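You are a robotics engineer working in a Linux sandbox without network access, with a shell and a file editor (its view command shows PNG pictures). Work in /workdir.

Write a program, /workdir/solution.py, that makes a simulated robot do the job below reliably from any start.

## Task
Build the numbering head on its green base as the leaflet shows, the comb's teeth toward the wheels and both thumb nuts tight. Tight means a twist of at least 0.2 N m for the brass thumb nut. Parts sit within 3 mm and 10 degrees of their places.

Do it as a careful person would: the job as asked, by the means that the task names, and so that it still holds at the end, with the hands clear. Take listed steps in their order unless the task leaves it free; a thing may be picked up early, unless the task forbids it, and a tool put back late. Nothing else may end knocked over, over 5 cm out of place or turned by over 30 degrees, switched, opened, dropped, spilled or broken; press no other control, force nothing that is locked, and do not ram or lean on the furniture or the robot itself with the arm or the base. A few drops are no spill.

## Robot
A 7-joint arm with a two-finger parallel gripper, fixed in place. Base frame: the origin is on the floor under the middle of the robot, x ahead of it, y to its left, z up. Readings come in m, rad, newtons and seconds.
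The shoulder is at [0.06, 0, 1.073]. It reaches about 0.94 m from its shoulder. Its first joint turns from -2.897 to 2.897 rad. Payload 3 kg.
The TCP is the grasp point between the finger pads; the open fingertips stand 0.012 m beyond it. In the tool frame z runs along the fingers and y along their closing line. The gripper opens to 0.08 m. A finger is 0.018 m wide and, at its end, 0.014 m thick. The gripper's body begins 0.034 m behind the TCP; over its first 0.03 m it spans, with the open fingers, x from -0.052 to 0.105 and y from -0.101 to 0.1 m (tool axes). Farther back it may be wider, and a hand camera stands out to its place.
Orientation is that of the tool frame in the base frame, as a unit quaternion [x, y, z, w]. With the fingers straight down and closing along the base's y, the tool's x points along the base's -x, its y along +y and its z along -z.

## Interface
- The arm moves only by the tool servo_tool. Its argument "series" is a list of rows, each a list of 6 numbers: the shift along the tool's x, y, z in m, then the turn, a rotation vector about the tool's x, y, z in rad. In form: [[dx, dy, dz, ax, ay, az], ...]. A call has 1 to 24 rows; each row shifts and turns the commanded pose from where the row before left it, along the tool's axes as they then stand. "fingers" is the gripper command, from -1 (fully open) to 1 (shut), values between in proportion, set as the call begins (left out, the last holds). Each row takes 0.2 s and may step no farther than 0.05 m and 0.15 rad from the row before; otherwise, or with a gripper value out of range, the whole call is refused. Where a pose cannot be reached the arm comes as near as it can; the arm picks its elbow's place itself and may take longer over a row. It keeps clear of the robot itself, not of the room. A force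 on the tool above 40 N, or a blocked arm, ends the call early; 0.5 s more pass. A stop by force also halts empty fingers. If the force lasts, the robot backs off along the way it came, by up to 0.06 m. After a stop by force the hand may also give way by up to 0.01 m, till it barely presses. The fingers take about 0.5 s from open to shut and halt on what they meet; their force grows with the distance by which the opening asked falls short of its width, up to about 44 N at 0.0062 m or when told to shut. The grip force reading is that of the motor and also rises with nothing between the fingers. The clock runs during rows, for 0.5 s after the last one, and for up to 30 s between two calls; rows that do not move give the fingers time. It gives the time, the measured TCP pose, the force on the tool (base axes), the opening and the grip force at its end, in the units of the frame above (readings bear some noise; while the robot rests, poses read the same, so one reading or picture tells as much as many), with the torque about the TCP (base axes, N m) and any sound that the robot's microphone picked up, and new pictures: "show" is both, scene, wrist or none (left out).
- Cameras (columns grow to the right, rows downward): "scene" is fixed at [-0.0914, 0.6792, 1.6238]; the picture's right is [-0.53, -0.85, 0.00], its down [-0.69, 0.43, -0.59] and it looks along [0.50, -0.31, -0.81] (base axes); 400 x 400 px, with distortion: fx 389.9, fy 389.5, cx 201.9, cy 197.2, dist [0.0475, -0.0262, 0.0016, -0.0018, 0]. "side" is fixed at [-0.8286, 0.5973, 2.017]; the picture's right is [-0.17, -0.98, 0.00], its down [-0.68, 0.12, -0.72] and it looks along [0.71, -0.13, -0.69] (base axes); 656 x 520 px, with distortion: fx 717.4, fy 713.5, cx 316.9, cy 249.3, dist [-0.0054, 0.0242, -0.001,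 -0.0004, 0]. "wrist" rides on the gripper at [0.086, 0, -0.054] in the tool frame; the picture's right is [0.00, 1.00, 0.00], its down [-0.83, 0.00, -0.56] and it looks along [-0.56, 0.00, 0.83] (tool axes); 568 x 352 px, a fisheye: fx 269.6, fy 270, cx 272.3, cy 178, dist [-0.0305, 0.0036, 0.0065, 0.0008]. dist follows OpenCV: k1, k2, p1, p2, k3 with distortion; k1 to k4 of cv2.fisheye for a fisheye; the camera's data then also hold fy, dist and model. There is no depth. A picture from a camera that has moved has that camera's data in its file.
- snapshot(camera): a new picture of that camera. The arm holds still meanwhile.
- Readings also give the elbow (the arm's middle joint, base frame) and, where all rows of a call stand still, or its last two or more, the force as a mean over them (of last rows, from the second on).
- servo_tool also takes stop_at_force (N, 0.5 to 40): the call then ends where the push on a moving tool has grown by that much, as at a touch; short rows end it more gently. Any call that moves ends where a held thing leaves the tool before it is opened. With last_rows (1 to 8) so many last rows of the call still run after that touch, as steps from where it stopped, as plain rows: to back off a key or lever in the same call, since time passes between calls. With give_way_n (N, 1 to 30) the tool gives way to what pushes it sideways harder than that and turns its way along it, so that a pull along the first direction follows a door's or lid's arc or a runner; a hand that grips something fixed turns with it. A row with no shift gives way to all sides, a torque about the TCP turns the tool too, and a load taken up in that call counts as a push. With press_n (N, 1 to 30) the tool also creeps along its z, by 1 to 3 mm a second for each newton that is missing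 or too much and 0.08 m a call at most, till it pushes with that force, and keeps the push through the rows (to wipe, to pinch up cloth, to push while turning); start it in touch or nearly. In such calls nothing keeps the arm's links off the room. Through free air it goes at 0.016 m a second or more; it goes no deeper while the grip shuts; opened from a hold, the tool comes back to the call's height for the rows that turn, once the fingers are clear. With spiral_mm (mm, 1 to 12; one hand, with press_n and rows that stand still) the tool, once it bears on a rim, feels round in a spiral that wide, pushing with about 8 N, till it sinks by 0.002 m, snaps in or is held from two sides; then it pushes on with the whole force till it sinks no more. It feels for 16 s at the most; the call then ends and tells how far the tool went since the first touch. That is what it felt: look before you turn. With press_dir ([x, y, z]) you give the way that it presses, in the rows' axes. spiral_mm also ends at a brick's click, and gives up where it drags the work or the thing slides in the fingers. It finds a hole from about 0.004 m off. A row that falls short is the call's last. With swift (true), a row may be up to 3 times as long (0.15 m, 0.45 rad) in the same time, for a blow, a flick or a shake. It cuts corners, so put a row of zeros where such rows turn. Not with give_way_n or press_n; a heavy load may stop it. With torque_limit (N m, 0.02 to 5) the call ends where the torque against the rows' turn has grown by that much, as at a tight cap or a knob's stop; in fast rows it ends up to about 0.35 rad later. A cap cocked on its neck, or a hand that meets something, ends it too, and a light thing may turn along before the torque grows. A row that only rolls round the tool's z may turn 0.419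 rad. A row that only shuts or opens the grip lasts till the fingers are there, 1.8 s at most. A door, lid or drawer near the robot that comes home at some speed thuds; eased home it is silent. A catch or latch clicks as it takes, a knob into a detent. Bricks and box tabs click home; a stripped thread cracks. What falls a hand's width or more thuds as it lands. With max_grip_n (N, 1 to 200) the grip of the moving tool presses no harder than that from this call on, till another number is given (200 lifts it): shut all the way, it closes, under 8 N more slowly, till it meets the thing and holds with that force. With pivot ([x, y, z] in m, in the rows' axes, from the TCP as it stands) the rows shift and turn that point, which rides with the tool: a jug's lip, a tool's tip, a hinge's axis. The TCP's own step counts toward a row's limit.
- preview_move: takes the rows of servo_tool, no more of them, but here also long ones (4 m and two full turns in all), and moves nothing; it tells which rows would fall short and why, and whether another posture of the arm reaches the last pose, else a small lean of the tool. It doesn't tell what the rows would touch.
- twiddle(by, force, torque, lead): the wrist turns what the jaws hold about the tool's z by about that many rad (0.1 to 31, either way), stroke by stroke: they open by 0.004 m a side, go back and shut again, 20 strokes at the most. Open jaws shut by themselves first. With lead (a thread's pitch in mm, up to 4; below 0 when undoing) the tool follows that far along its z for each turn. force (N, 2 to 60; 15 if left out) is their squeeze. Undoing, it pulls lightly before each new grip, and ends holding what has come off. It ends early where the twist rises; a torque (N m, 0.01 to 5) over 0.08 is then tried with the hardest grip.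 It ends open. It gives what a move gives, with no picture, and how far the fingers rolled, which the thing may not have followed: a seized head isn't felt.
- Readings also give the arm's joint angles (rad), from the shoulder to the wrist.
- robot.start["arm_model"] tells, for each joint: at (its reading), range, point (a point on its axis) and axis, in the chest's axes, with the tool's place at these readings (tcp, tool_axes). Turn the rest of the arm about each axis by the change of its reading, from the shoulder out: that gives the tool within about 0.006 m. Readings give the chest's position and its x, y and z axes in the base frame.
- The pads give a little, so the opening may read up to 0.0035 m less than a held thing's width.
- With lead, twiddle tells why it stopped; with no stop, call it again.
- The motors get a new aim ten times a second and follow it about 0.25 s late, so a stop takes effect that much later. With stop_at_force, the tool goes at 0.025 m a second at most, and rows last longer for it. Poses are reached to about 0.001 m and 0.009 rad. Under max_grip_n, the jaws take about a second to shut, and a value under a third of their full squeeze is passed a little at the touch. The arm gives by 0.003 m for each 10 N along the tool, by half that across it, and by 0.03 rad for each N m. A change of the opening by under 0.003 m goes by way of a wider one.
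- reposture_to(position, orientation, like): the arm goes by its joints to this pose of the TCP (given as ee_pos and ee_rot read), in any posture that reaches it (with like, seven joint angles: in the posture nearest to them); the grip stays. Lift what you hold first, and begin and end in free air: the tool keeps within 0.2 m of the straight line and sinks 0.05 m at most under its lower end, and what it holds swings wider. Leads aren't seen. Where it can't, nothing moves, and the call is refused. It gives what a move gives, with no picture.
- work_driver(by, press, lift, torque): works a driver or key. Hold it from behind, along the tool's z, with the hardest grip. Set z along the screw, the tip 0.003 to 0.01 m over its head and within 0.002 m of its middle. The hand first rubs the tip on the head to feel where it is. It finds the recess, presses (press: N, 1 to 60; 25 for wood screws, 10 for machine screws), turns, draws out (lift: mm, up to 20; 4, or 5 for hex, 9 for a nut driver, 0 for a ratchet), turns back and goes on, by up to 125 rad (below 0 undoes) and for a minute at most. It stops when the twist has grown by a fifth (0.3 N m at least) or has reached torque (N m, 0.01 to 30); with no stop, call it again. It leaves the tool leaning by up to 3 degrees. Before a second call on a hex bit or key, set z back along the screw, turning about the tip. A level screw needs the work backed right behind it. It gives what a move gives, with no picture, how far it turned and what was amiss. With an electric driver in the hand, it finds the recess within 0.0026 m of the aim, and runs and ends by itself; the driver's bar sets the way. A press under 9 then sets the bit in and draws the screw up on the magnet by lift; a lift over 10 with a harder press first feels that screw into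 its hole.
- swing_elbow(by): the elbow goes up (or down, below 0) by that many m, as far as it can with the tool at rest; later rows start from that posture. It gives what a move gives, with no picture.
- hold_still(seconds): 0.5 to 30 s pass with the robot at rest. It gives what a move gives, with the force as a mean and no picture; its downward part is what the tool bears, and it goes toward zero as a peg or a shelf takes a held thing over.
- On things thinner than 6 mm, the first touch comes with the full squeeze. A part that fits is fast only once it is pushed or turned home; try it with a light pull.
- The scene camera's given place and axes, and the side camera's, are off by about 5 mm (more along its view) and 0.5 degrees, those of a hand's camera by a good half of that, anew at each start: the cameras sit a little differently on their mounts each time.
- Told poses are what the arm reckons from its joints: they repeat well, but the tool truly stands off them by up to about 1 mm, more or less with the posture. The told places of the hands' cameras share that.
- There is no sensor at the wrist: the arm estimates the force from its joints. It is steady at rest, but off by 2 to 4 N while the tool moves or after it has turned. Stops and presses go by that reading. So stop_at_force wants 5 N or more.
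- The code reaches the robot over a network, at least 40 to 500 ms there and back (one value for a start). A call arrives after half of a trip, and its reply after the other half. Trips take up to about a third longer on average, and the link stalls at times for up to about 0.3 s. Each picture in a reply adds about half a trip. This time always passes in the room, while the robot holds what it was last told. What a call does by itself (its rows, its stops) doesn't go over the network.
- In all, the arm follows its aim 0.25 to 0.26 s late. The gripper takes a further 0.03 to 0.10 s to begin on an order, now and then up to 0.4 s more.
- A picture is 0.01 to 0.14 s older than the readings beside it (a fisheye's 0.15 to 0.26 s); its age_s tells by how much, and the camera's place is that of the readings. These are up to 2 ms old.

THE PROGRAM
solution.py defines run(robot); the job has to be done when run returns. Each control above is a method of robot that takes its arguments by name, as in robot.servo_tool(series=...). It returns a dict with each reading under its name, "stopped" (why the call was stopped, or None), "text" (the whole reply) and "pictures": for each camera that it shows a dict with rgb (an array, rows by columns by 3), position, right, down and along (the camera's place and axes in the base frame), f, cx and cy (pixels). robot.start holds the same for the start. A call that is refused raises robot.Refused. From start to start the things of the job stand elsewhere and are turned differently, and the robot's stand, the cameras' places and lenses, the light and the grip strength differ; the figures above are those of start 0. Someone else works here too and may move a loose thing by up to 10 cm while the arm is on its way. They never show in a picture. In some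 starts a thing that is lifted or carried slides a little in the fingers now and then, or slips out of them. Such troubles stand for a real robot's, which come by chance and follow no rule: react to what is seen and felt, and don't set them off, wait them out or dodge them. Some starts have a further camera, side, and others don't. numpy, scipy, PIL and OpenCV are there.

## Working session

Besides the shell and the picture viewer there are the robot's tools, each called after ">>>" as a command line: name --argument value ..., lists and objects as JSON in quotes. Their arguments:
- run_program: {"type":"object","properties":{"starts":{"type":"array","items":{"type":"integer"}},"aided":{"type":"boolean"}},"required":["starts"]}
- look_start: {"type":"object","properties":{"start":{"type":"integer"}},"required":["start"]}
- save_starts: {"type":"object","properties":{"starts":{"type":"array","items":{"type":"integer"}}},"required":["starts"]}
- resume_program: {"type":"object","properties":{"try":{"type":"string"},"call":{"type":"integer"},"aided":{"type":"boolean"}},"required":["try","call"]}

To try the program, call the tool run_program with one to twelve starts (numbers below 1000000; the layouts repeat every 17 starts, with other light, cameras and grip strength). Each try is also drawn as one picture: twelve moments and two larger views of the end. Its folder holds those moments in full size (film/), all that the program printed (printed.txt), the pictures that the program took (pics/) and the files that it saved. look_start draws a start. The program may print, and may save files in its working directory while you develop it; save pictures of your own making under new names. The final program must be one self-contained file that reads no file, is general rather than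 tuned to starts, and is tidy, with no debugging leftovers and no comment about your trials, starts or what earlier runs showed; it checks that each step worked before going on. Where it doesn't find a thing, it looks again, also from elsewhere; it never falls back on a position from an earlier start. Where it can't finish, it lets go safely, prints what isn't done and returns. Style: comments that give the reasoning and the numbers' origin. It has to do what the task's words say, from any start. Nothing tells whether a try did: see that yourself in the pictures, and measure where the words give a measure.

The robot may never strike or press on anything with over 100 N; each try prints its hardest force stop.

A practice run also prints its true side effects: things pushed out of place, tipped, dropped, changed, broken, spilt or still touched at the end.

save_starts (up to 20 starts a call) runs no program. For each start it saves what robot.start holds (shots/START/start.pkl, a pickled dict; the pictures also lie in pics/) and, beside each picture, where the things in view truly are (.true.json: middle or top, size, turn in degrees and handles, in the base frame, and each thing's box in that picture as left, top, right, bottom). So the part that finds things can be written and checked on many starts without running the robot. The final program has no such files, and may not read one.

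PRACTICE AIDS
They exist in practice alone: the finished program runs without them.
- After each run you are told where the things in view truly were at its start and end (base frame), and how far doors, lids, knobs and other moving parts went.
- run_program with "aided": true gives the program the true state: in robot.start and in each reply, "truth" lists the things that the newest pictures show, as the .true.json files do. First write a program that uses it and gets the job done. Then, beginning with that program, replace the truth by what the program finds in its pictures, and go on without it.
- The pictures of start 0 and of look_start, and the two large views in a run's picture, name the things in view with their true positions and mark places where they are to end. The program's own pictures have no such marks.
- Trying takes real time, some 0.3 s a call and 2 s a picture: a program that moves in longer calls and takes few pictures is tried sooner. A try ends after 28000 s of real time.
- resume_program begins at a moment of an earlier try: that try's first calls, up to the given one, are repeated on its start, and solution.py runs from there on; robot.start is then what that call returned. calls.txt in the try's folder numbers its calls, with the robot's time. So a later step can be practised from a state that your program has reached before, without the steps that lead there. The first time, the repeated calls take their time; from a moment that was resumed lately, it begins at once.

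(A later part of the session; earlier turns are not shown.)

```bash
cd /workdir; grep -v "short stopped" runs/014_start3/dev.txt | cut -c1-330
```

```text
free [-0.07 -0.25 -0.25 -0.11 -0.2  -0.03 -0.14 -0.09 -0.04  0.01] (179.0, [(135.0, [0.437, 0.536, 0.843])])
stroke 3 0.04 before 0.01 grip (22.9, -0.13) after -0.32 (178.0, [(135.0, [0.437, 0.536, 0.843])])
[[ 0.1   0.13 -0.16]
 [26.2  26.2  26.2 ]
 [ 0.03  0.07  0.12]
 [ 6.08 11.42  5.25]
 [90.98 90.98 91.08]]
stroke 3 0.04 before -0.32 grip (23.2, -0.22) after -0.2 (178.0, [(134.0, [0.437, 0.536, 0.843])])
[[-0.03  0.17  0.03]
 [26.5  26.5  26.2 ]
 [ 0.03  0.07  0.12]
 [ 6.1  10.04  5.85]
 [91.08 91.08 91.08]]
stroke 16 0.04 before -0.2 grip (22.9, -0.17) after -0.09 (169.0, [(134.0, [0.437, 0.536, 0.843])])
[[-0.08  0.   -0.11 -0.08 -0.3  -0.09 -0.12  0.    0.17  0.16  0.18  0.02  0.08  0.01  0.3   0.33]
 [26.2  26.2  25.9  25.7  25.4  25.1  24.6  24.6  24.6  24.6  24.6  24.6  24.6  25.1  25.4  25.7 ]
 [ 0.04  0.08  0.13  0.16  0.21  0.24  0.29  0.32  0.36  0.4   0.43  0.47  0.51  0.56  0.6   0.64]
 [ 6.87  9.56  9.31  4.68  7.06  7.02  7.58  3.32  4.24  3.5   3.9   3.6   1.73  3.32  3.08  4.96]
 [91.08 91.08 91.08 91.08 91.18 91.18 91.18 91.18 91.18 91.18 91.18 91.18 91.18 91.28 91.28 91.18]]
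stroke 3 0.04 before -0.09 grip (23.3, 0.02) after 0.03 (169.0, [(134.0, [0.437, 0.536, 0.843])])
[[ 0.03  0.15  0.23]
 [25.9  25.9  26.2 ]
 [ 0.03  0.07  0.11]
 [ 4.47  1.82  3.08]
 [91.28 91.28 91.28]]
stroke 2 0.1 before 0.03 grip (23.2, 0.09) after -0.14 (168.0, [(134.0, [0.437, 0.536, 0.843])])
[[-0.17  0.02]
 [26.5  26.2 ]
 [ 0.09  0.2 ]
 [ 3.93  1.73]
 [91.28 91.28]]
stroke 16 0.04 before -0.14 grip (22.8, -0.14) after -0.13 (167.0, [(134.0, [0.437, 0.536, 0.843])])
[[ 0.02  0.16 -0.08 -0.14 -0.14 -0.11 -0.07  0.14  0.19  0.14  0.09  0.03  0.09  0.4   0.12  0.09]
 [26.2  25.9  25.9  25.7  25.4  25.1  24.6  24.6  24.6  24.8  25.1  25.4  25.7  25.9  26.2  26.2 ]
 [ 0.03  0.07  0.12  0.16  0.2   0.24  0.28  0.31  0.35  0.39  0.43  0.47  0.51  0.55  0.59  0.63]
 [ 2.64  3.04  3.97  3.74  1.63  3.32  2.84  2.65  2.16  2.55  3.2   0.42  1.66  3.89  1.32  2.55]
 [91.28 91.28 91.28 91.28 91.18 91.18 91.18 91.48 91.48 91.48 91.48 91.48 91.48 91.48 91.48 91.48]]
stroke -8 -0.04 before -0.13 grip (22.7, 0.0) after -0.17 (167.0, [(134.0, [0.437, 0.536, 0.843])])
[[-0.07 -0.01  0.04  0.11  0.02 -0.05 -0.19 -0.36]
 [26.2  25.9  25.9  25.4  25.1  24.8  24.6  24.6 ]
 [-0.04 -0.08 -0.12 -0.16 -0.21 -0.24 -0.28 -0.31]
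 [ 1.75  2.04  1.21  1.49  0.5   2.06  1.64  3.01]
 [91.48 91.48 91.48 91.48 91.48 91.48 91.48 91.48]]
END t 616.8 cpu 1
```

```bash
cd /workdir && ls -la . src dev && wc -l src/* && cat build.py
```

```text
.:
total 53188
drwxr-xr-x  9 agent agent     4096 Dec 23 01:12 .
drwxr-xr-x 22 root  root      4096 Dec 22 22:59 ..
-rw-r--r--  1 agent agent      593 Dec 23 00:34 build.py
-rw-r--r--  1 agent agent     1327 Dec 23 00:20 c1.py
-rw-r--r--  1 agent agent     1711 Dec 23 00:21 c2.py
-rw-r--r--  1 agent agent     2056 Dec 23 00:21 c3.py
-rw-r--r--  1 agent agent     2050 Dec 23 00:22 c4.py
-rw-r--r--  1 agent agent     2445 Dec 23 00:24 c5.py
-rw-r--r--  1 agent agent     4520 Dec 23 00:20 cal9.pkl
-rw-r--r--  1 agent agent 10805754 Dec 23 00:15 cal_avg.pkl
-rw-r--r--  1 agent agent 10805754 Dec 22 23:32 cal_cam.pkl
-rw-r--r--  1 agent agent 10805754 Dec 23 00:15 cal_mix.pkl
-rw-r--r--  1 agent agent 10805754 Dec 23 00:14 cal_tcp.pkl
-rw-r--r--  1 agent agent 10805754 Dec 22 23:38 cal_x.pkl
drwxr-xr-x  2 agent agent     4096 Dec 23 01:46 dev
-rw-r--r--  1 agent agent      846 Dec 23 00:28 e1.py
-rw-r--r--  1 agent agent      497 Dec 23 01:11 e10.py
-rw-r--r--  1 agent agent      689 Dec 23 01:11 e11.py
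-rw-r--r--  1 agent agent      691 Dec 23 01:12 e12.py
-rw-r--r--  1 agent agent      610 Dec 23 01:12 e13.py
-rw-r--r--  1 agent agent      587 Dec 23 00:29 e2.py
-rw-r--r--  1 agent agent      965 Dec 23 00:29 e3.py
-rw-r--r--  1 agent agent     1295 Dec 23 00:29 e4.py
-rw-r--r--  1 agent agent     1979 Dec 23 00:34 e5.py
-rw-r--r--  1 agent agent      518 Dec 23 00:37 e6.py
-rw-r--r--  1 agent agent      193 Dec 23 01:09 e7.py
-rw-r--r--  1 agent agent      717 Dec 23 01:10 e8.py
-rw-r--r--  1 agent agent      996 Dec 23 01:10 e9.py
-rw-r--r--  1 agent agent     1781 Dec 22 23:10 geo.py
-rw-r--r--  1 agent agent     2394 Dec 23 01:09 lab.py
-rw-r--r--  1 agent agent      489 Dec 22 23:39 lay.py
-rw-r--r--  1 agent agent     2557 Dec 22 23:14 m1.py
-rw-r--r--  1 agent agent     4891 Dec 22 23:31 m2.py
-rw-r--r--  1 agent agent     4908 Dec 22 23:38 m2b.py
-rw-r--r--  1 agent agent      912 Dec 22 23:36 m3.py
-rw-r--r--  1 agent agent      939 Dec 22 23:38 m4.py
-rw-r--r--  1 agent agent     1305 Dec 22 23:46 m5.py
-rw-r--r--  1 agent agent     1366 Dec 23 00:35 o0.txt
-rw-r--r--  1 agent agent     1356 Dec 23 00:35 o1.txt
-rw-r--r--  1 agent agent     1356 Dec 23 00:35 o2.txt
-rw-r--r--  1 agent agent     1351 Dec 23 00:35 o3.txt
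drwxr-xr-x  2 agent agent     4096 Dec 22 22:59 pics
-rw-r--r--  1 agent agent   147902 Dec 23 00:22 rows.pkl
drwxr-xr-x 27 agent agent     4096 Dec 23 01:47 runs
-rw-r--r--  1 agent agent      541 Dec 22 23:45 sheet.py
drwxr-xr-x 59 agent agent     4096 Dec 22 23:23 shots
-rw-r--r--  1 agent agent    66796 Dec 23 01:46 solution.py
drwxr-xr-x  2 agent agent     4096 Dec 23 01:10 src
drwxr-xr-x  3 agent agent     4096 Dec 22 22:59 start0
-rw-r--r--  1 agent agent     1884 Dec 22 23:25 t_base.py
-rw-r--r--  1 agent agent      428 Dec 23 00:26 v1.py
drwxr-xr-x  2 agent agent     4096 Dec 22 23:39 view

dev:
total 44
drwxr-xr-x 2 agent agent 4096 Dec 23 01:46 .
drwxr-xr-x 9 agent agent 4096 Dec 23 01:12 ..
-rw-r--r-- 1 agent agent 1961 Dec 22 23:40 arm0.py
-rw-r--r-- 1 agent agent 2065 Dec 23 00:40 rec.py
-rw-r--r-- 1 agent agent 1177 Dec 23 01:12 resume.py
-rw-r--r-- 1 agent agent 1450 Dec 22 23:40 t1.py
-rw-r--r-- 1 agent agent 2297 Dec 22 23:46 t2.py
-rw-r--r-- 1 agent agent 2199 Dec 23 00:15 t3.py
-rw-r--r-- 1 agent agent 1294 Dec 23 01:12 t4.py
-rw-r--r-- 1 agent agent 1547 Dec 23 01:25 t5.py
-rw-r--r-- 1 agent agent 1349 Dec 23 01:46 t6.py

src:
total 88
drwxr-xr-x 2 agent agent  4096 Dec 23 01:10 .
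drwxr-xr-x 9 agent agent  4096 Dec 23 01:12 ..
-rw-r--r-- 1 agent agent  2880 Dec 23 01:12 p1_basics.py
-rw-r--r-- 1 agent agent  5484 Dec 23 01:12 p2_view.py
-rw-r--r-- 1 agent agent  6294 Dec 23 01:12 p3_shape.py
-rw-r--r-- 1 agent agent  4823 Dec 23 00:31 p4_arm.py
-rw-r--r-- 1 agent agent  4374 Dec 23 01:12 p5_parts.py
-rw-r--r-- 1 agent agent  7773 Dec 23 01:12 p6_finding.py
-rw-r--r-- 1 agent agent  7141 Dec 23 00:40 p7_bench.py
-rw-r--r-- 1 agent agent  4821 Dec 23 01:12 p8_eyes.py
-rw-r--r-- 1 agent agent 18615 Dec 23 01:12 p9_job.py
  104 src/p1_basics.py
  101 src/p2_view.py
  127 src/p3_shape.py
  100 src/p4_arm.py
   99 src/p5_parts.py
  146 src/p6_finding.py
  119 src/p7_bench.py
   93 src/p8_eyes.py
  372 src/p9_job.py
 1261 total
"""python3 build.py [dev|quick|final] [extra files]: joins src/p*.py into solution.py."""
import sys,glob
mode=sys.argv[1]
text=''.join(open(f).read() for f in sorted(glob.glob('/workdir/src/p*.py')))
if mode=='final':
    text=''.join(l for l in text.splitlines(True) if '#DEV' not in l)
else:
    text+=''.join(open(f).read() for f in sys.argv[2:])
    rec=open('/workdir/dev/rec.py').read()
    text+=rec.replace('QUICK = False','QUICK = True') if mode=='quick' else rec
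compile(text,'solution.py','exec')
open('/workdir/solution.py','w').write(text); print(len(text.splitlines()),'lines')
```

```bash
cd /workdir && cat src/p1* src/p2* src/p3*
```

```text
import itertools

import cv2
import numpy as np
from scipy.spatial.transform import Rotation

MM = 0.001
UP = np.array([0.0, 0.0, 1.0])
STILL = [0.0] * 6
FAINT = 4.0  # grey levels per pixel: a slope of this size counts as half an edge
ARM_ERROR = 0.5 * MM    # the spread of the tool's true place about the told one, from posture to posture
RELEASE = 12 * MM   # how much wider than a part the fingers open to let it go
TWIST = 0.35        # N m: 0.2 is asked for, and the wrist only estimates it
# Where to aim, one after the other, when a part misses its post: the tips' chamfers catch 1.5 mm.
NUDGES = 1.4 * MM * np.array([(0, 0, 0), (1, 0, 0), (-1, 0, 0), (0, 1, 0), (0, -1, 0), (1, 1, 0), (-1, -1, 0), (1, -1, 0), (-1, 1, 0)])


class Trouble(Exception):
    """A step did not work."""


def first(pair):
    return pair[0]


def unit(v):
    v = np.asarray(v, float)
    return v / np.maximum(np.linalg.norm(v, axis=-1, keepdims=True), 1e-12)


def turn(vector):
    return Rotation.from_rotvec(vector).as_matrix()


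def turn_z(angle):
    c, s = np.cos(angle), np.sin(angle)
    return np.array([[c, -s, 0], [s, c, 0], [0, 0, 1.0]])


def rotvec(R):
    return Rotation.from_matrix(R).as_rotvec()


def wrap(angle):
    return (angle + np.pi) % (2 * np.pi) - np.pi


def bearing(v):
    return float(np.arctan2(v[1], v[0]))


def heading(angle):
    return np.array([np.cos(angle), np.sin(angle), 0.0])


def flat_distance(a, b):
    return float(np.hypot(a[0] - b[0], a[1] - b[1]))


def at_height(p, z):
    return np.array([p[0], p[1], z])


def swing(a, b):
    """The rotation vector of the shortest turn from direction a to direction b."""
    axis = np.cross(a, b)
    return unit(axis) * np.arctan2(np.linalg.norm(axis), np.dot(a, b))


def tool_axes(yaw, pitch=0.0):
    """Fingers down with the camera looking toward yaw; a positive pitch raises the camera."""
    return turn_z(yaw) @ np.diag([-1.0, 1.0, -1.0]) @ turn([0, pitch, 0])


class Frame:
    """A rigid placement: origin p, and axes as the columns of R."""

    def __init__(self, p=(0, 0, 0), R=np.eye(3)):
        self.p, self.R = np.array(p, float), np.array(R, float)

    def __matmul__(self, other):
        return Frame(self.p + self.R @ other.p, self.R @ other.R)

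    def inverse(self):
        return Frame(-self.R.T @ self.p, self.R.T)

    def out(self, points):
        return np.asarray(points, float) @ self.R.T + self.p

    def into(self, points):
        return (np.asarray(points, float) - self.p) @ self.R

    def moved(self, shift):
        return Frame(self.p + shift, self.R)

    def raised(self, height):
        return self.moved(height * UP)

    def spun(self, angle):
        return Frame(self.p, self.R @ turn_z(angle))

    def nudged(self, d):
        """Shifted by d[:3] and turned by d[3:], both in its own axes."""
        return self @ Frame(d[:3], turn(d[3:6]))


def hand_boxes(opening):
    """The hand as boxes (low corner, high corner) in the tool frame: fingers, body, camera."""
    h = opening / 2 / MM
    fingers = [[(-9.5, h, -6), (9.5, h + 14, 12)], [(-11, h + 2, -34), (11, h + 26, -5)]]
    fingers += [[(lo[0], -hi[1], lo[2]), (hi[0], -lo[1], hi[2])] for lo, hi in fingers]
    return MM * np.array(fingers + [[(-52, -101, -200), (30, 101, -34)], [(30, -35, -200), (105, 35, -34)]])


def distance_to_box(box, origin, rays):
    """How far each ray runs before it enters the box; infinite where it misses."""
    planes = np.array([(corner - origin) / (rays + 1e-9) for corner in box])
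    near, far = planes.min(0).max(-1), planes.max(0).min(-1)
    return np.where((near < far) & (far > 0), near, np.inf)


class View:
    """A picture, its lens, and the camera's frame (axes: right, down, along)."""

    def __init__(self, picture):
        self.rgb = np.asarray(picture["rgb"], np.float32)
        axes = np.array([picture[k] for k in ("right", "down", "along")], float).T
        self.eye = Frame(picture["position"], Rotation.from_matrix(axes).as_matrix())
        self.focal = np.array([picture["f"], picture.get("fy", picture["f"])])
        self.centre = np.array([picture["cx"], picture["cy"]])
        self.dist = np.r_[picture.get("dist", []), np.zeros(5)][:5]
        self.fisheye = picture.get("model") == "fisheye"
        # How far each pixel sees before something known is in the way.
        self.depth = np.zeros(self.rgb.shape[:2], np.float32)
        self.depth[2:-2, 2:-2] = 10
        # Blur mixes light, not pixel values, so edges are placed truly only with gamma undone.
        light = cv2.GaussianBlur((self.rgb / 255) ** 2.2, (0, 0), 0.6)
        self.slopes = [cv2.Scharr(light, -1, dx, 1 - dx) / 32 for dx in (1, 0)]
        self.faint = FAINT * 2.2 / 255 * (cv2.GaussianBlur(light.mean(2), (0, 0), 1.5) + 0.003) ** (1.2 / 2.2)

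    def project(self, q):
        """The pixels of points given in the camera's frame."""
        k = self.dist
        if self.fisheye:
            r = np.maximum(np.hypot(q[..., 0], q[..., 1]), 1e-9)
            a = np.minimum(np.arctan2(r, q[..., 2]), 1.5)
            bent = a * np.polyval([k[3], k[2], k[1], k[0], 1], a * a)
            return q[..., :2] * (bent / r)[..., None] * self.focal + self.centre
        x, y = (np.clip(q[..., i] / np.maximum(q[..., 2], 1e-6), -1.2, 1.2) for i in (0, 1))
        r2 = x * x + y * y
        s = np.polyval([k[4], k[1], k[0], 1], r2)
        xy = np.stack([x * s + 2 * k[2] * x * y + k[3] * (r2 + 2 * x * x),
                       y * s + 2 * k[3] * x * y + k[2] * (r2 + 2 * y * y)], -1)
        return xy * self.focal + self.centre

    def rays(self, pixels):
        """The directions, in its own frame, in which the fisheye sees these pixels."""
        xy = (np.asarray(pixels, float) - self.centre) / self.focal
        k, bent = self.dist, np.linalg.norm(xy, axis=-1, keepdims=True)
        a = bent
        for _ in range(6):
            a = bent / np.polyval([k[3], k[2], k[1], k[0], 1], a * a)
        return np.concatenate([unit(xy) * np.sin(a), np.cos(a)], -1)

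    def ride(self, tool, mount, opening):
        """Puts the camera on the hand, and notes what the hand and the lens's dark rim hide."""
        self.tool, self.eye = tool, tool @ mount
        height, width = self.depth.shape
        rays = self.rays(np.dstack(np.meshgrid(np.arange(0.5, width, 2), np.arange(0.5, height, 2))))
        depth = np.where(rays[..., 2] > 0.49, 10.0, 0.0)
        for box in hand_boxes(opening)[:-1]:
            depth = np.minimum(depth, distance_to_box(box + [[-MM], [MM]], mount.p, rays @ mount.R.T))
        depth = cv2.resize(depth.astype(np.float32), (width, height), interpolation=cv2.INTER_NEAREST)
        self.depth = np.minimum(self.depth, cv2.erode(depth, np.ones((3, 3))))
        return self

    def hide_behind(self, points):
        """Notes that a thing with these corners is in the way."""
        q = self.eye.into(points)
        hull = cv2.convexHull(np.int32(np.round(self.project(q))))
        covered = cv2.dilate(cv2.fillConvexPoly(np.zeros(self.depth.shape, np.uint8), hull, 1), np.ones((7, 7))) > 0
        self.depth[covered] = np.minimum(self.depth[covered], np.linalg.norm(q, axis=1).min())

    @staticmethod
    def read(image, pixels, how=cv2.INTER_LINEAR):
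        uv = np.asarray(pixels, np.float32)
        flat = np.resize(uv.reshape(-1, 2), (uv.size // 2048 + 1, 1024, 2))
        values = cv2.remap(image, flat, None, how).reshape(-1, *image.shape[2:])
        return values[:uv.size // 2].reshape(uv.shape[:-1] + image.shape[2:])

    def locate(self, q):
        """The pixels of points in the camera's frame, and whether the camera can see them."""
        pixels = self.project(q)
        return pixels, np.linalg.norm(q, axis=-1) < self.read(self.depth, pixels, cv2.INTER_NEAREST)

    def colours(self, points):
        pixels, seen = self.locate(self.eye.into(points))
        return self.read(self.rgb, pixels), seen

    def edge(self, pixels, normals, how=cv2.INTER_LINEAR):
        """The slope across these normals, and how clearly (-1 to 1) an edge runs that way."""
        gx, gy = (self.read(s, pixels, how) for s in self.slopes)
        across = ((gx * normals[..., :1] + gy * normals[..., 1:]) ** 2).sum(-1)
        whole = (gx * gx + gy * gy).sum(-1)
        return np.sqrt(across), (2 * across - whole) / (whole + self.read(self.faint, pixels) ** 2 + 1e-12)


def polygon(radius, sides=32, x=0.0, y=0.0, start=0.0):
    angles = start + np.arange(sides) * 2 * np.pi / sides
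    return np.c_[x + radius * np.cos(angles), y + radius * np.sin(angles)]


def rectangle(half_x, half_y, x=0.0):
    return np.array([(1, 1), (-1, 1), (-1, -1), (1, -1)]) * (half_x, half_y) + (x, 0)


class Shape:
    """Points along a thing's edges, each with its direction and the two faces that meet there.

    Measures are given in mm, from the middle of the top face."""

    def __init__(self, behind=None):
        self.rows = np.zeros((0, 13))
        self.behind = behind    # a box that may hide some of the points

    @property
    def points(self):
        return self.rows[:, :3]

    def line(self, a, b, face, other, smooth=False):
        n = max(1, round(np.linalg.norm(b - a) / 2.5))
        points = a + np.outer((np.arange(n) + 0.5) / n, b - a)
        rest = np.tile(np.r_[unit(b - a), face, other, smooth], (n, 1))
        self.rows = np.r_[self.rows, np.c_[points * MM, rest]]

    def rim(self, corners, z=0.0):
        for a, b in zip(corners, np.roll(corners, -1, 0)):
            self.line(at_height(a, z), at_height(b, z), UP, UP)
        return self

    def prism(self, corners, top, bottom, ends=True):
        """Sides with many corners count as round: only their outline shows."""
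        corners = np.c_[corners, np.zeros(len(corners))]
        for before, a, b in zip(np.roll(corners, 1, 0), corners, np.roll(corners, -1, 0)):
            side = np.cross(unit(b - a), UP)
            self.line(a + UP * top, a + UP * bottom, np.cross(unit(a - before), UP), side, len(corners) > 4)
            if ends:
                self.line(a + UP * top, b + UP * top, UP, side)
                self.line(a + UP * bottom, b + UP * bottom, -UP, side)
        return self

    def facing(self, eye):
        """The points and directions of the edges that are turned toward an eye at this place."""
        points, tangents, face, other = (self.rows[:, i:i + 3] for i in (0, 3, 6, 9))
        a, b = (((eye - points) * normal).sum(1) > 0 for normal in (face, other))
        shown = np.where(self.rows[:, 12] > 0, a ^ b, a | b)
        if self.behind is not None:
            shown &= distance_to_box(self.behind, eye, points - eye) > 1
        return points[shown], tangents[shown]


def draw(shape, view, frame):
    """For a shape placed in the camera's frame: its visible points, their pixels and normals."""
    points, tangents = shape.facing(frame.inverse().p)
    pixels, seen = view.locate(frame.out(points))
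    way = unit(view.project(frame.out(points + 1e-4 * tangents)) - pixels)
    return points[seen], pixels[seen], way[seen, ::-1] * (1, -1)


def match(view, pixels, normals, reach):
    """How far along its normal each pixel is from the likeliest edge, and how clear that edge is."""
    steps = np.arange(-reach - 0.5, reach + 0.6, 0.5)
    slope, clear = view.edge(pixels[:, None] + normals[:, None] * steps[:, None], normals[:, None], cv2.INTER_CUBIC)
    before, middle, after = slope[:, :-2], slope[:, 1:-1], slope[:, 2:]
    clear = np.where((middle >= before) & (middle > after), clear[:, 1:-1], 0)
    best = np.arange(len(pixels)), np.argmax(clear * np.exp(-0.5 * (steps[1:-1] / reach) ** 2), 1)
    bend = np.minimum(before - 2 * middle + after, -1e-9)[best]
    return steps[1:-1][best[1]] + np.clip(0.25 * (before - after)[best] / bend, -0.5, 0.5), np.maximum(clear[best], 0)


def slide(view, pixels, normals, reach):
    """The shift, within reach, that lays a whole outline best on the picture's edges."""
    steps = np.arange(-reach, reach + 1)
    shifts = np.dstack(np.meshgrid(steps, steps)).reshape(-1, 2)
    clear = view.edge(pixels + shifts[:, None], normals)[1].sum(1)
    return shifts[np.argmax(clear * (1 - 0.1 * (shifts ** 2).sum(1) / reach ** 2))]


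def solve(shape, views, seen_as, sigma, reaches):
    """Fits the numbers x, of spread sigma, so that seen_as(x, i) lays the shape on the edges of view i."""
    sigma = np.asarray(sigma, float)
    x, free = np.zeros(len(sigma)), np.flatnonzero(sigma)
    for reach in reaches:
        slopes, misses, weights = [], [], []
        for i, view in enumerate(views):
            points, pixels, normals = draw(shape, view, seen_as(x, i))
            shift = slide(view, pixels, normals, reach) if reach > 3 else np.zeros(2)
            miss, weight = match(view, pixels + shift, normals, min(reach, 3))
            moved = [view.project(seen_as(x + 0.01 * d, i).out(points)) for d in np.diag(sigma)[free]]
            slopes.append(((np.array(moved) - pixels) * normals).sum(2).T / 0.01)
            misses.append(miss + normals @ shift)
            weights.append(weight ** 2)
        J, miss, weight = map(np.concatenate, (slopes, misses, weights))
        step = np.zeros(len(free))
        for scale in np.geomspace(reach, 0.25 * min(reach, 4), 8):
            # Neighbouring points err alike, so each counts as good to 1 pixel only.
            w = weight / (1 + ((miss - J @ step) / scale) ** 2)
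            step = np.linalg.solve(J.T @ (J * w[:, None]) + np.eye(len(free)), J.T @ (w * miss) - x[free] / sigma[free])
        x[free] += step * sigma[free]
    return x


def borne_out(shape, view, frame):
    """For each visible point of a placed shape: how well (0 to 1) an edge in the picture lies there."""
    miss, clear = match(view, *draw(shape, view, view.eye.inverse() @ frame)[1:], 1.5)
    return clear * np.exp(-0.5 * (miss / 0.7) ** 2)


def support(shape, views, frames):
    """The share of a shape's visible edges that the pictures bear out, with one placement for each."""
    found = np.concatenate([borne_out(shape, view, frame) for view, frame in zip(views, frames)])
    return float(found.sum() / max(len(found), 30))


def fit(shape, views, frame, sigma, reaches=(4, 3, 2, 1.5, 1.5)):
    """Fits a shape's pose from a guess with this spread, and gives its support and the pose."""
    def placed(x, i):
        return frame.nudged(x).moved(x[6 + 3 * i:9 + 3 * i])

    slack = [ARM_ERROR * (len(views) > 1)] * 3 * len(views)
    x = solve(shape, views, lambda x, i: views[i].eye.inverse() @ placed(x, i), list(sigma) + slack, reaches)
    return support(shape, views, [placed(x, i) for i in range(len(views))]), frame.nudged(x)
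```

```bash
cd /workdir && cat src/p4* src/p5*
```

```text
class Arm:
    """Moves the tool to poses in the base frame, takes pictures and keeps the newest readings."""

    def __init__(self, robot):
        self.robot = robot
        self.take_over(robot.start)
        self.mount = self.pose.inverse() @ View(robot.start["pictures"]["wrist"]).eye
        model = robot.start["arm_model"]
        _, shoulder, _, elbow, wrist, _, _ = np.array(model["point"]) + robot.start["chest position"]
        self.shoulder = shoulder
        # The last 15 mm of its length need a straight elbow, where the arm follows badly.
        self.length = np.linalg.norm(elbow - shoulder) + np.linalg.norm(wrist - elbow) - 15 * MM
        x, y, z = self.pose.into(wrist)
        self.wrist_back, self.wrist_aside = -z, np.hypot(x, y)
        # The yaw, counted from the arm's bearing, at which the last joint is in mid-range.
        self.mid_yaw = -np.mean(model["range"][-1])

    @property
    def pose(self):
        return Frame(self.now["ee_pos"], Rotation.from_quat(self.now["ee_rot"]).as_matrix())

    @property
    def opening(self):
        return self.now["opening"]

    def take_over(self, reply):
        """Goes on from the readings after a call whose commanded pose isn't known."""
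        self.now = reply
        self.aim, self.settled = self.pose, 1

    def spare_reach(self, pose):
        flange = pose.into(self.shoulder) + (0, 0, self.wrist_back)
        return self.length - np.hypot(np.hypot(*flange[:2]) - self.wrist_aside, flange[2])

    def yaw_and_lean(self, pose):
        """The hand's yaw from the middle of the last joint's range, and its lean as a rotation vector."""
        lean = swing(-UP, pose.R[:, 2])
        yaw = bearing(-(turn(-lean) @ pose.R)[:, 0])
        return wrap(yaw - bearing(pose.p - self.shoulder) - self.mid_yaw), lean

    def between(self, a, b):
        """Poses, one row apart, on the line from a to b. The hand turns the way that its last joint can."""
        (yaw_a, lean_a), (yaw_b, lean_b) = self.yaw_and_lean(a), self.yaw_and_lean(b)
        first = bearing(a.p - self.shoulder)
        spin = yaw_b - yaw_a + wrap(bearing(b.p - self.shoulder) - first)
        n = int(max(np.linalg.norm(b.p - a.p) / 0.047, (abs(spin) + np.linalg.norm(lean_b - lean_a)) / 0.14)) + 1
        return [Frame(a.p + s * (b.p - a.p),
                      turn(lean_a + s * (lean_b - lean_a)) @ tool_axes(first + self.mid_yaw + yaw_a + s * spin))
                for s in np.arange(1, n + 1) / n]

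    def rows(self, goals, step):
        """Rows along straight lines from the commanded pose through the goals."""
        rows, at = [], self.aim
        for goal in goals:
            shift, spin = goal.p - at.p, rotvec(at.R.T @ goal.R)
            n = int(np.ceil(max(np.linalg.norm(shift) / step, np.linalg.norm(spin) / 0.145, 1)))
            rows += [np.r_[(at.R @ turn(spin * i / n)).T @ shift / n, spin / n].tolist() for i in range(n)]
            at = goal
        return rows

    def go(self, *goals, step=0.048, still=0, **options):
        """Moves through the goals, and tells whether the tool arrived."""
        rows = self.rows(goals, step) + [STILL] * still
        for i in range(0, len(rows), 24):
            self.now = self.robot.servo_tool(series=rows[i:i + 24], **options)
            if self.now["stopped"]:
                break
        miss = goals[-1].inverse() @ self.pose
        error = np.r_[miss.p, rotvec(miss.R)]
        if self.now["stopped"] or np.linalg.norm(error[:3]) > 6 * MM or np.linalg.norm(error[3:]) > 0.04:
            LOG('   short', self.now["stopped"], error * 1e3, self.now["wrist_force"], self.now["joint angles"])  #DEV
            self.take_over(self.now)
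            return False
        # Rows add to the commanded pose, which isn't told: it lies between the goal and the reading.
        self.settled = min(self.settled + 1, 4)
        self.aim = goals[-1].nudged(error / self.settled)
        return True

    def grip(self, opening):
        """Sets the fingers, with the tool at rest; an opening of 0 grips with the full force."""
        self.now = self.robot.servo_tool(series=[STILL] * 2, fingers=fingers_for(opening))

    def look(self):
        picture = self.robot.snapshot(camera="wrist")["pictures"]["wrist"]
        return View(picture).ride(self.pose, self.mount, self.opening)

    def aimed_at(self, point, distance, R):
        """The pose that has this point in the middle of the picture, drawn in where it is out of reach."""
        pose = Frame(point - R @ self.mount.out([0, 0, distance]), R)
        for _ in range(40):
            if self.spare_reach(pose) > 15 * MM:
                break
            pose = pose.moved(0.01 * heading(bearing(self.shoulder - pose.p)))
        return pose


def fingers_for(opening):
    return float(np.clip(1 - opening / 0.04, -1, 1))


class Kind:
    """What is known of one sort of part. Measures are given in mm from the middle of its top face.

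    rests:   the height of its top face over the table where it waits
    repeats: how often its outline repeats in a full turn; 0 for round
    pinch:   how far under the top face the pads meet it, and how far beyond the TCP
    colour:  a test of its redness, yellowness and brightness (see `tint`)
    """

    def __init__(self, name, outline, height, holes, rests, repeats, pinch, colour):
        self.name, self.repeats, self.colour = name, repeats, colour
        self.height, self.rests, self.pinch = height * MM, rests * MM, np.multiply(pinch, MM)
        self.radius, self.width = np.linalg.norm(outline, axis=1).max() * MM, np.ptp(outline[:, 1]) * MM
        self.flat_sides = len(outline) == 4
        self.tall = self.height > 2 * self.radius
        self.shape = Shape().prism(outline, 0, -height)
        for hole in holes:
            self.shape.rim(hole)
        self.body = self.shape.points
        # Where its colour is read: on the top face or, as that is small and may glare, half way down.
        ring = 0.75 * np.r_[outline, (outline + np.roll(outline, 1, 0)) / 2]
        self.face = np.c_[ring, np.full(len(ring), -height / 2 * self.tall)] * MM

    def spins(self):
        """Turns about its axis that are about 3 mm apart at its rim."""
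        return np.arange(0, 2 * np.pi / self.repeats, 3 * MM / self.radius) if self.repeats else [0.0]


def is_black(red, yellow, bright):
    return bright < 80


def is_steel(red, yellow, bright):
    return bright > 80 and abs(red) < 0.2 and abs(yellow) < 0.2


def is_brass(red, yellow, bright):
    return yellow > 0.25 and red < 0.55


def is_blue(red, yellow, bright):
    return red < 0.05 and yellow < 0.08


def is_red(red, yellow, bright):
    return red > 0.55


# The parts' measures were taken from close pictures and from the fingers' opening.
SAW = np.hstack([polygon(15.5, 10), polygon(12.9, 10, start=0.11)]).reshape(-1, 2)
BORE = [polygon(4.4, 12)]
RATCHET = Kind("black ratchet", SAW, 4, BORE, 25, 10, (2, 6), is_black)
STEEL = Kind("steel wheel", polygon(19), 8, BORE, 29, 0, (4, 6), is_steel)
BRASS = Kind("brass wheel", polygon(19), 8, BORE, 29, 0, (4, 6), is_brass)
SLEEVE = Kind("sleeve", polygon(10, 24), 70, [polygon(3.4, 12)], 70, 0, (14, 4), is_brass)
COMB = Kind("comb", rectangle(10, 10), 70, [rectangle(4.4, 4.4)], 70, 4, (14, 4), is_blue)
PLATE = Kind("top plate", rectangle(58, 16), 6, BORE + [polygon(3.6, 12, x) for x in (-43, 43)], 22, 2, (3, 6), is_red)
NUT = Kind("thumb nut", polygon(13, 24), 14, [polygon(3.1, 12)], 14, 0, (7, 8), is_brass)

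# The comb's five grey teeth point along its x, 12 mm apart like the ratchets that they face.
TEETH = Shape(behind=MM * np.array([(-10.5, -10.5, -70), (10.5, 10.5, 0.5)]))
for level, side in itertools.product(-19.5 - 12 * np.arange(5), (-1, 1)):
    TEETH.line(np.array([11, 5.7 * side, level]), np.array([22, 0.5 * side, level]), UP, -UP)
COMB.body = np.r_[COMB.body, TEETH.points]

# The base, from the middle of its red plate's top, 30 mm over the table; x runs to the square post.
BASE_HEIGHT, POST_PITCH, POST_TIP = 30 * MM, 43 * MM, 84 * MM
BASE = Shape().rim(rectangle(57.7, 15.8)).prism(polygon(4), 76, 8, ends=False)
for bolt in rectangle(60, 36):
    BASE.rim(polygon(4, 12, *bolt), -3.9)
SIDE_POSTS = Shape().prism(rectangle(4, 4, 43), 70, 4).prism(polygon(3, 24, -43), 78, 4, ends=False)
LEAFLET = 0.42, 0.30    # an A3 sheet on a stand


def seat(along, top, spin=0.0):
    return Frame((along, 0, top * MM), turn_z(spin))


# The leaflet's steps: each part and the place of its top face on the base.
STEPS = [step for i in range(5) for step in ((RATCHET, seat(0, 12 * i + 4)), (STEEL, seat(0, 12 * i + 12)))]
STEPS += [(BRASS, seat(0, 68)), (SLEEVE, seat(-POST_PITCH, 70)), (COMB, seat(POST_PITCH, 70, np.pi)),
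          (PLATE, seat(0, 76)), (NUT, seat(-POST_PITCH, 90)), (NUT, seat(POST_PITCH, 90))]


class Part:
    """A part, where it lies, and the pictures in which it was found there."""

    def __init__(self, kind, frame, views=()):
        self.kind, self.frame, self.views = kind, frame, list(views)

    @property
    def points(self):
        return self.frame.out(self.kind.body)

    @property
    def middle(self):
        return self.frame.out([0, 0, -self.kind.height / 2])
```

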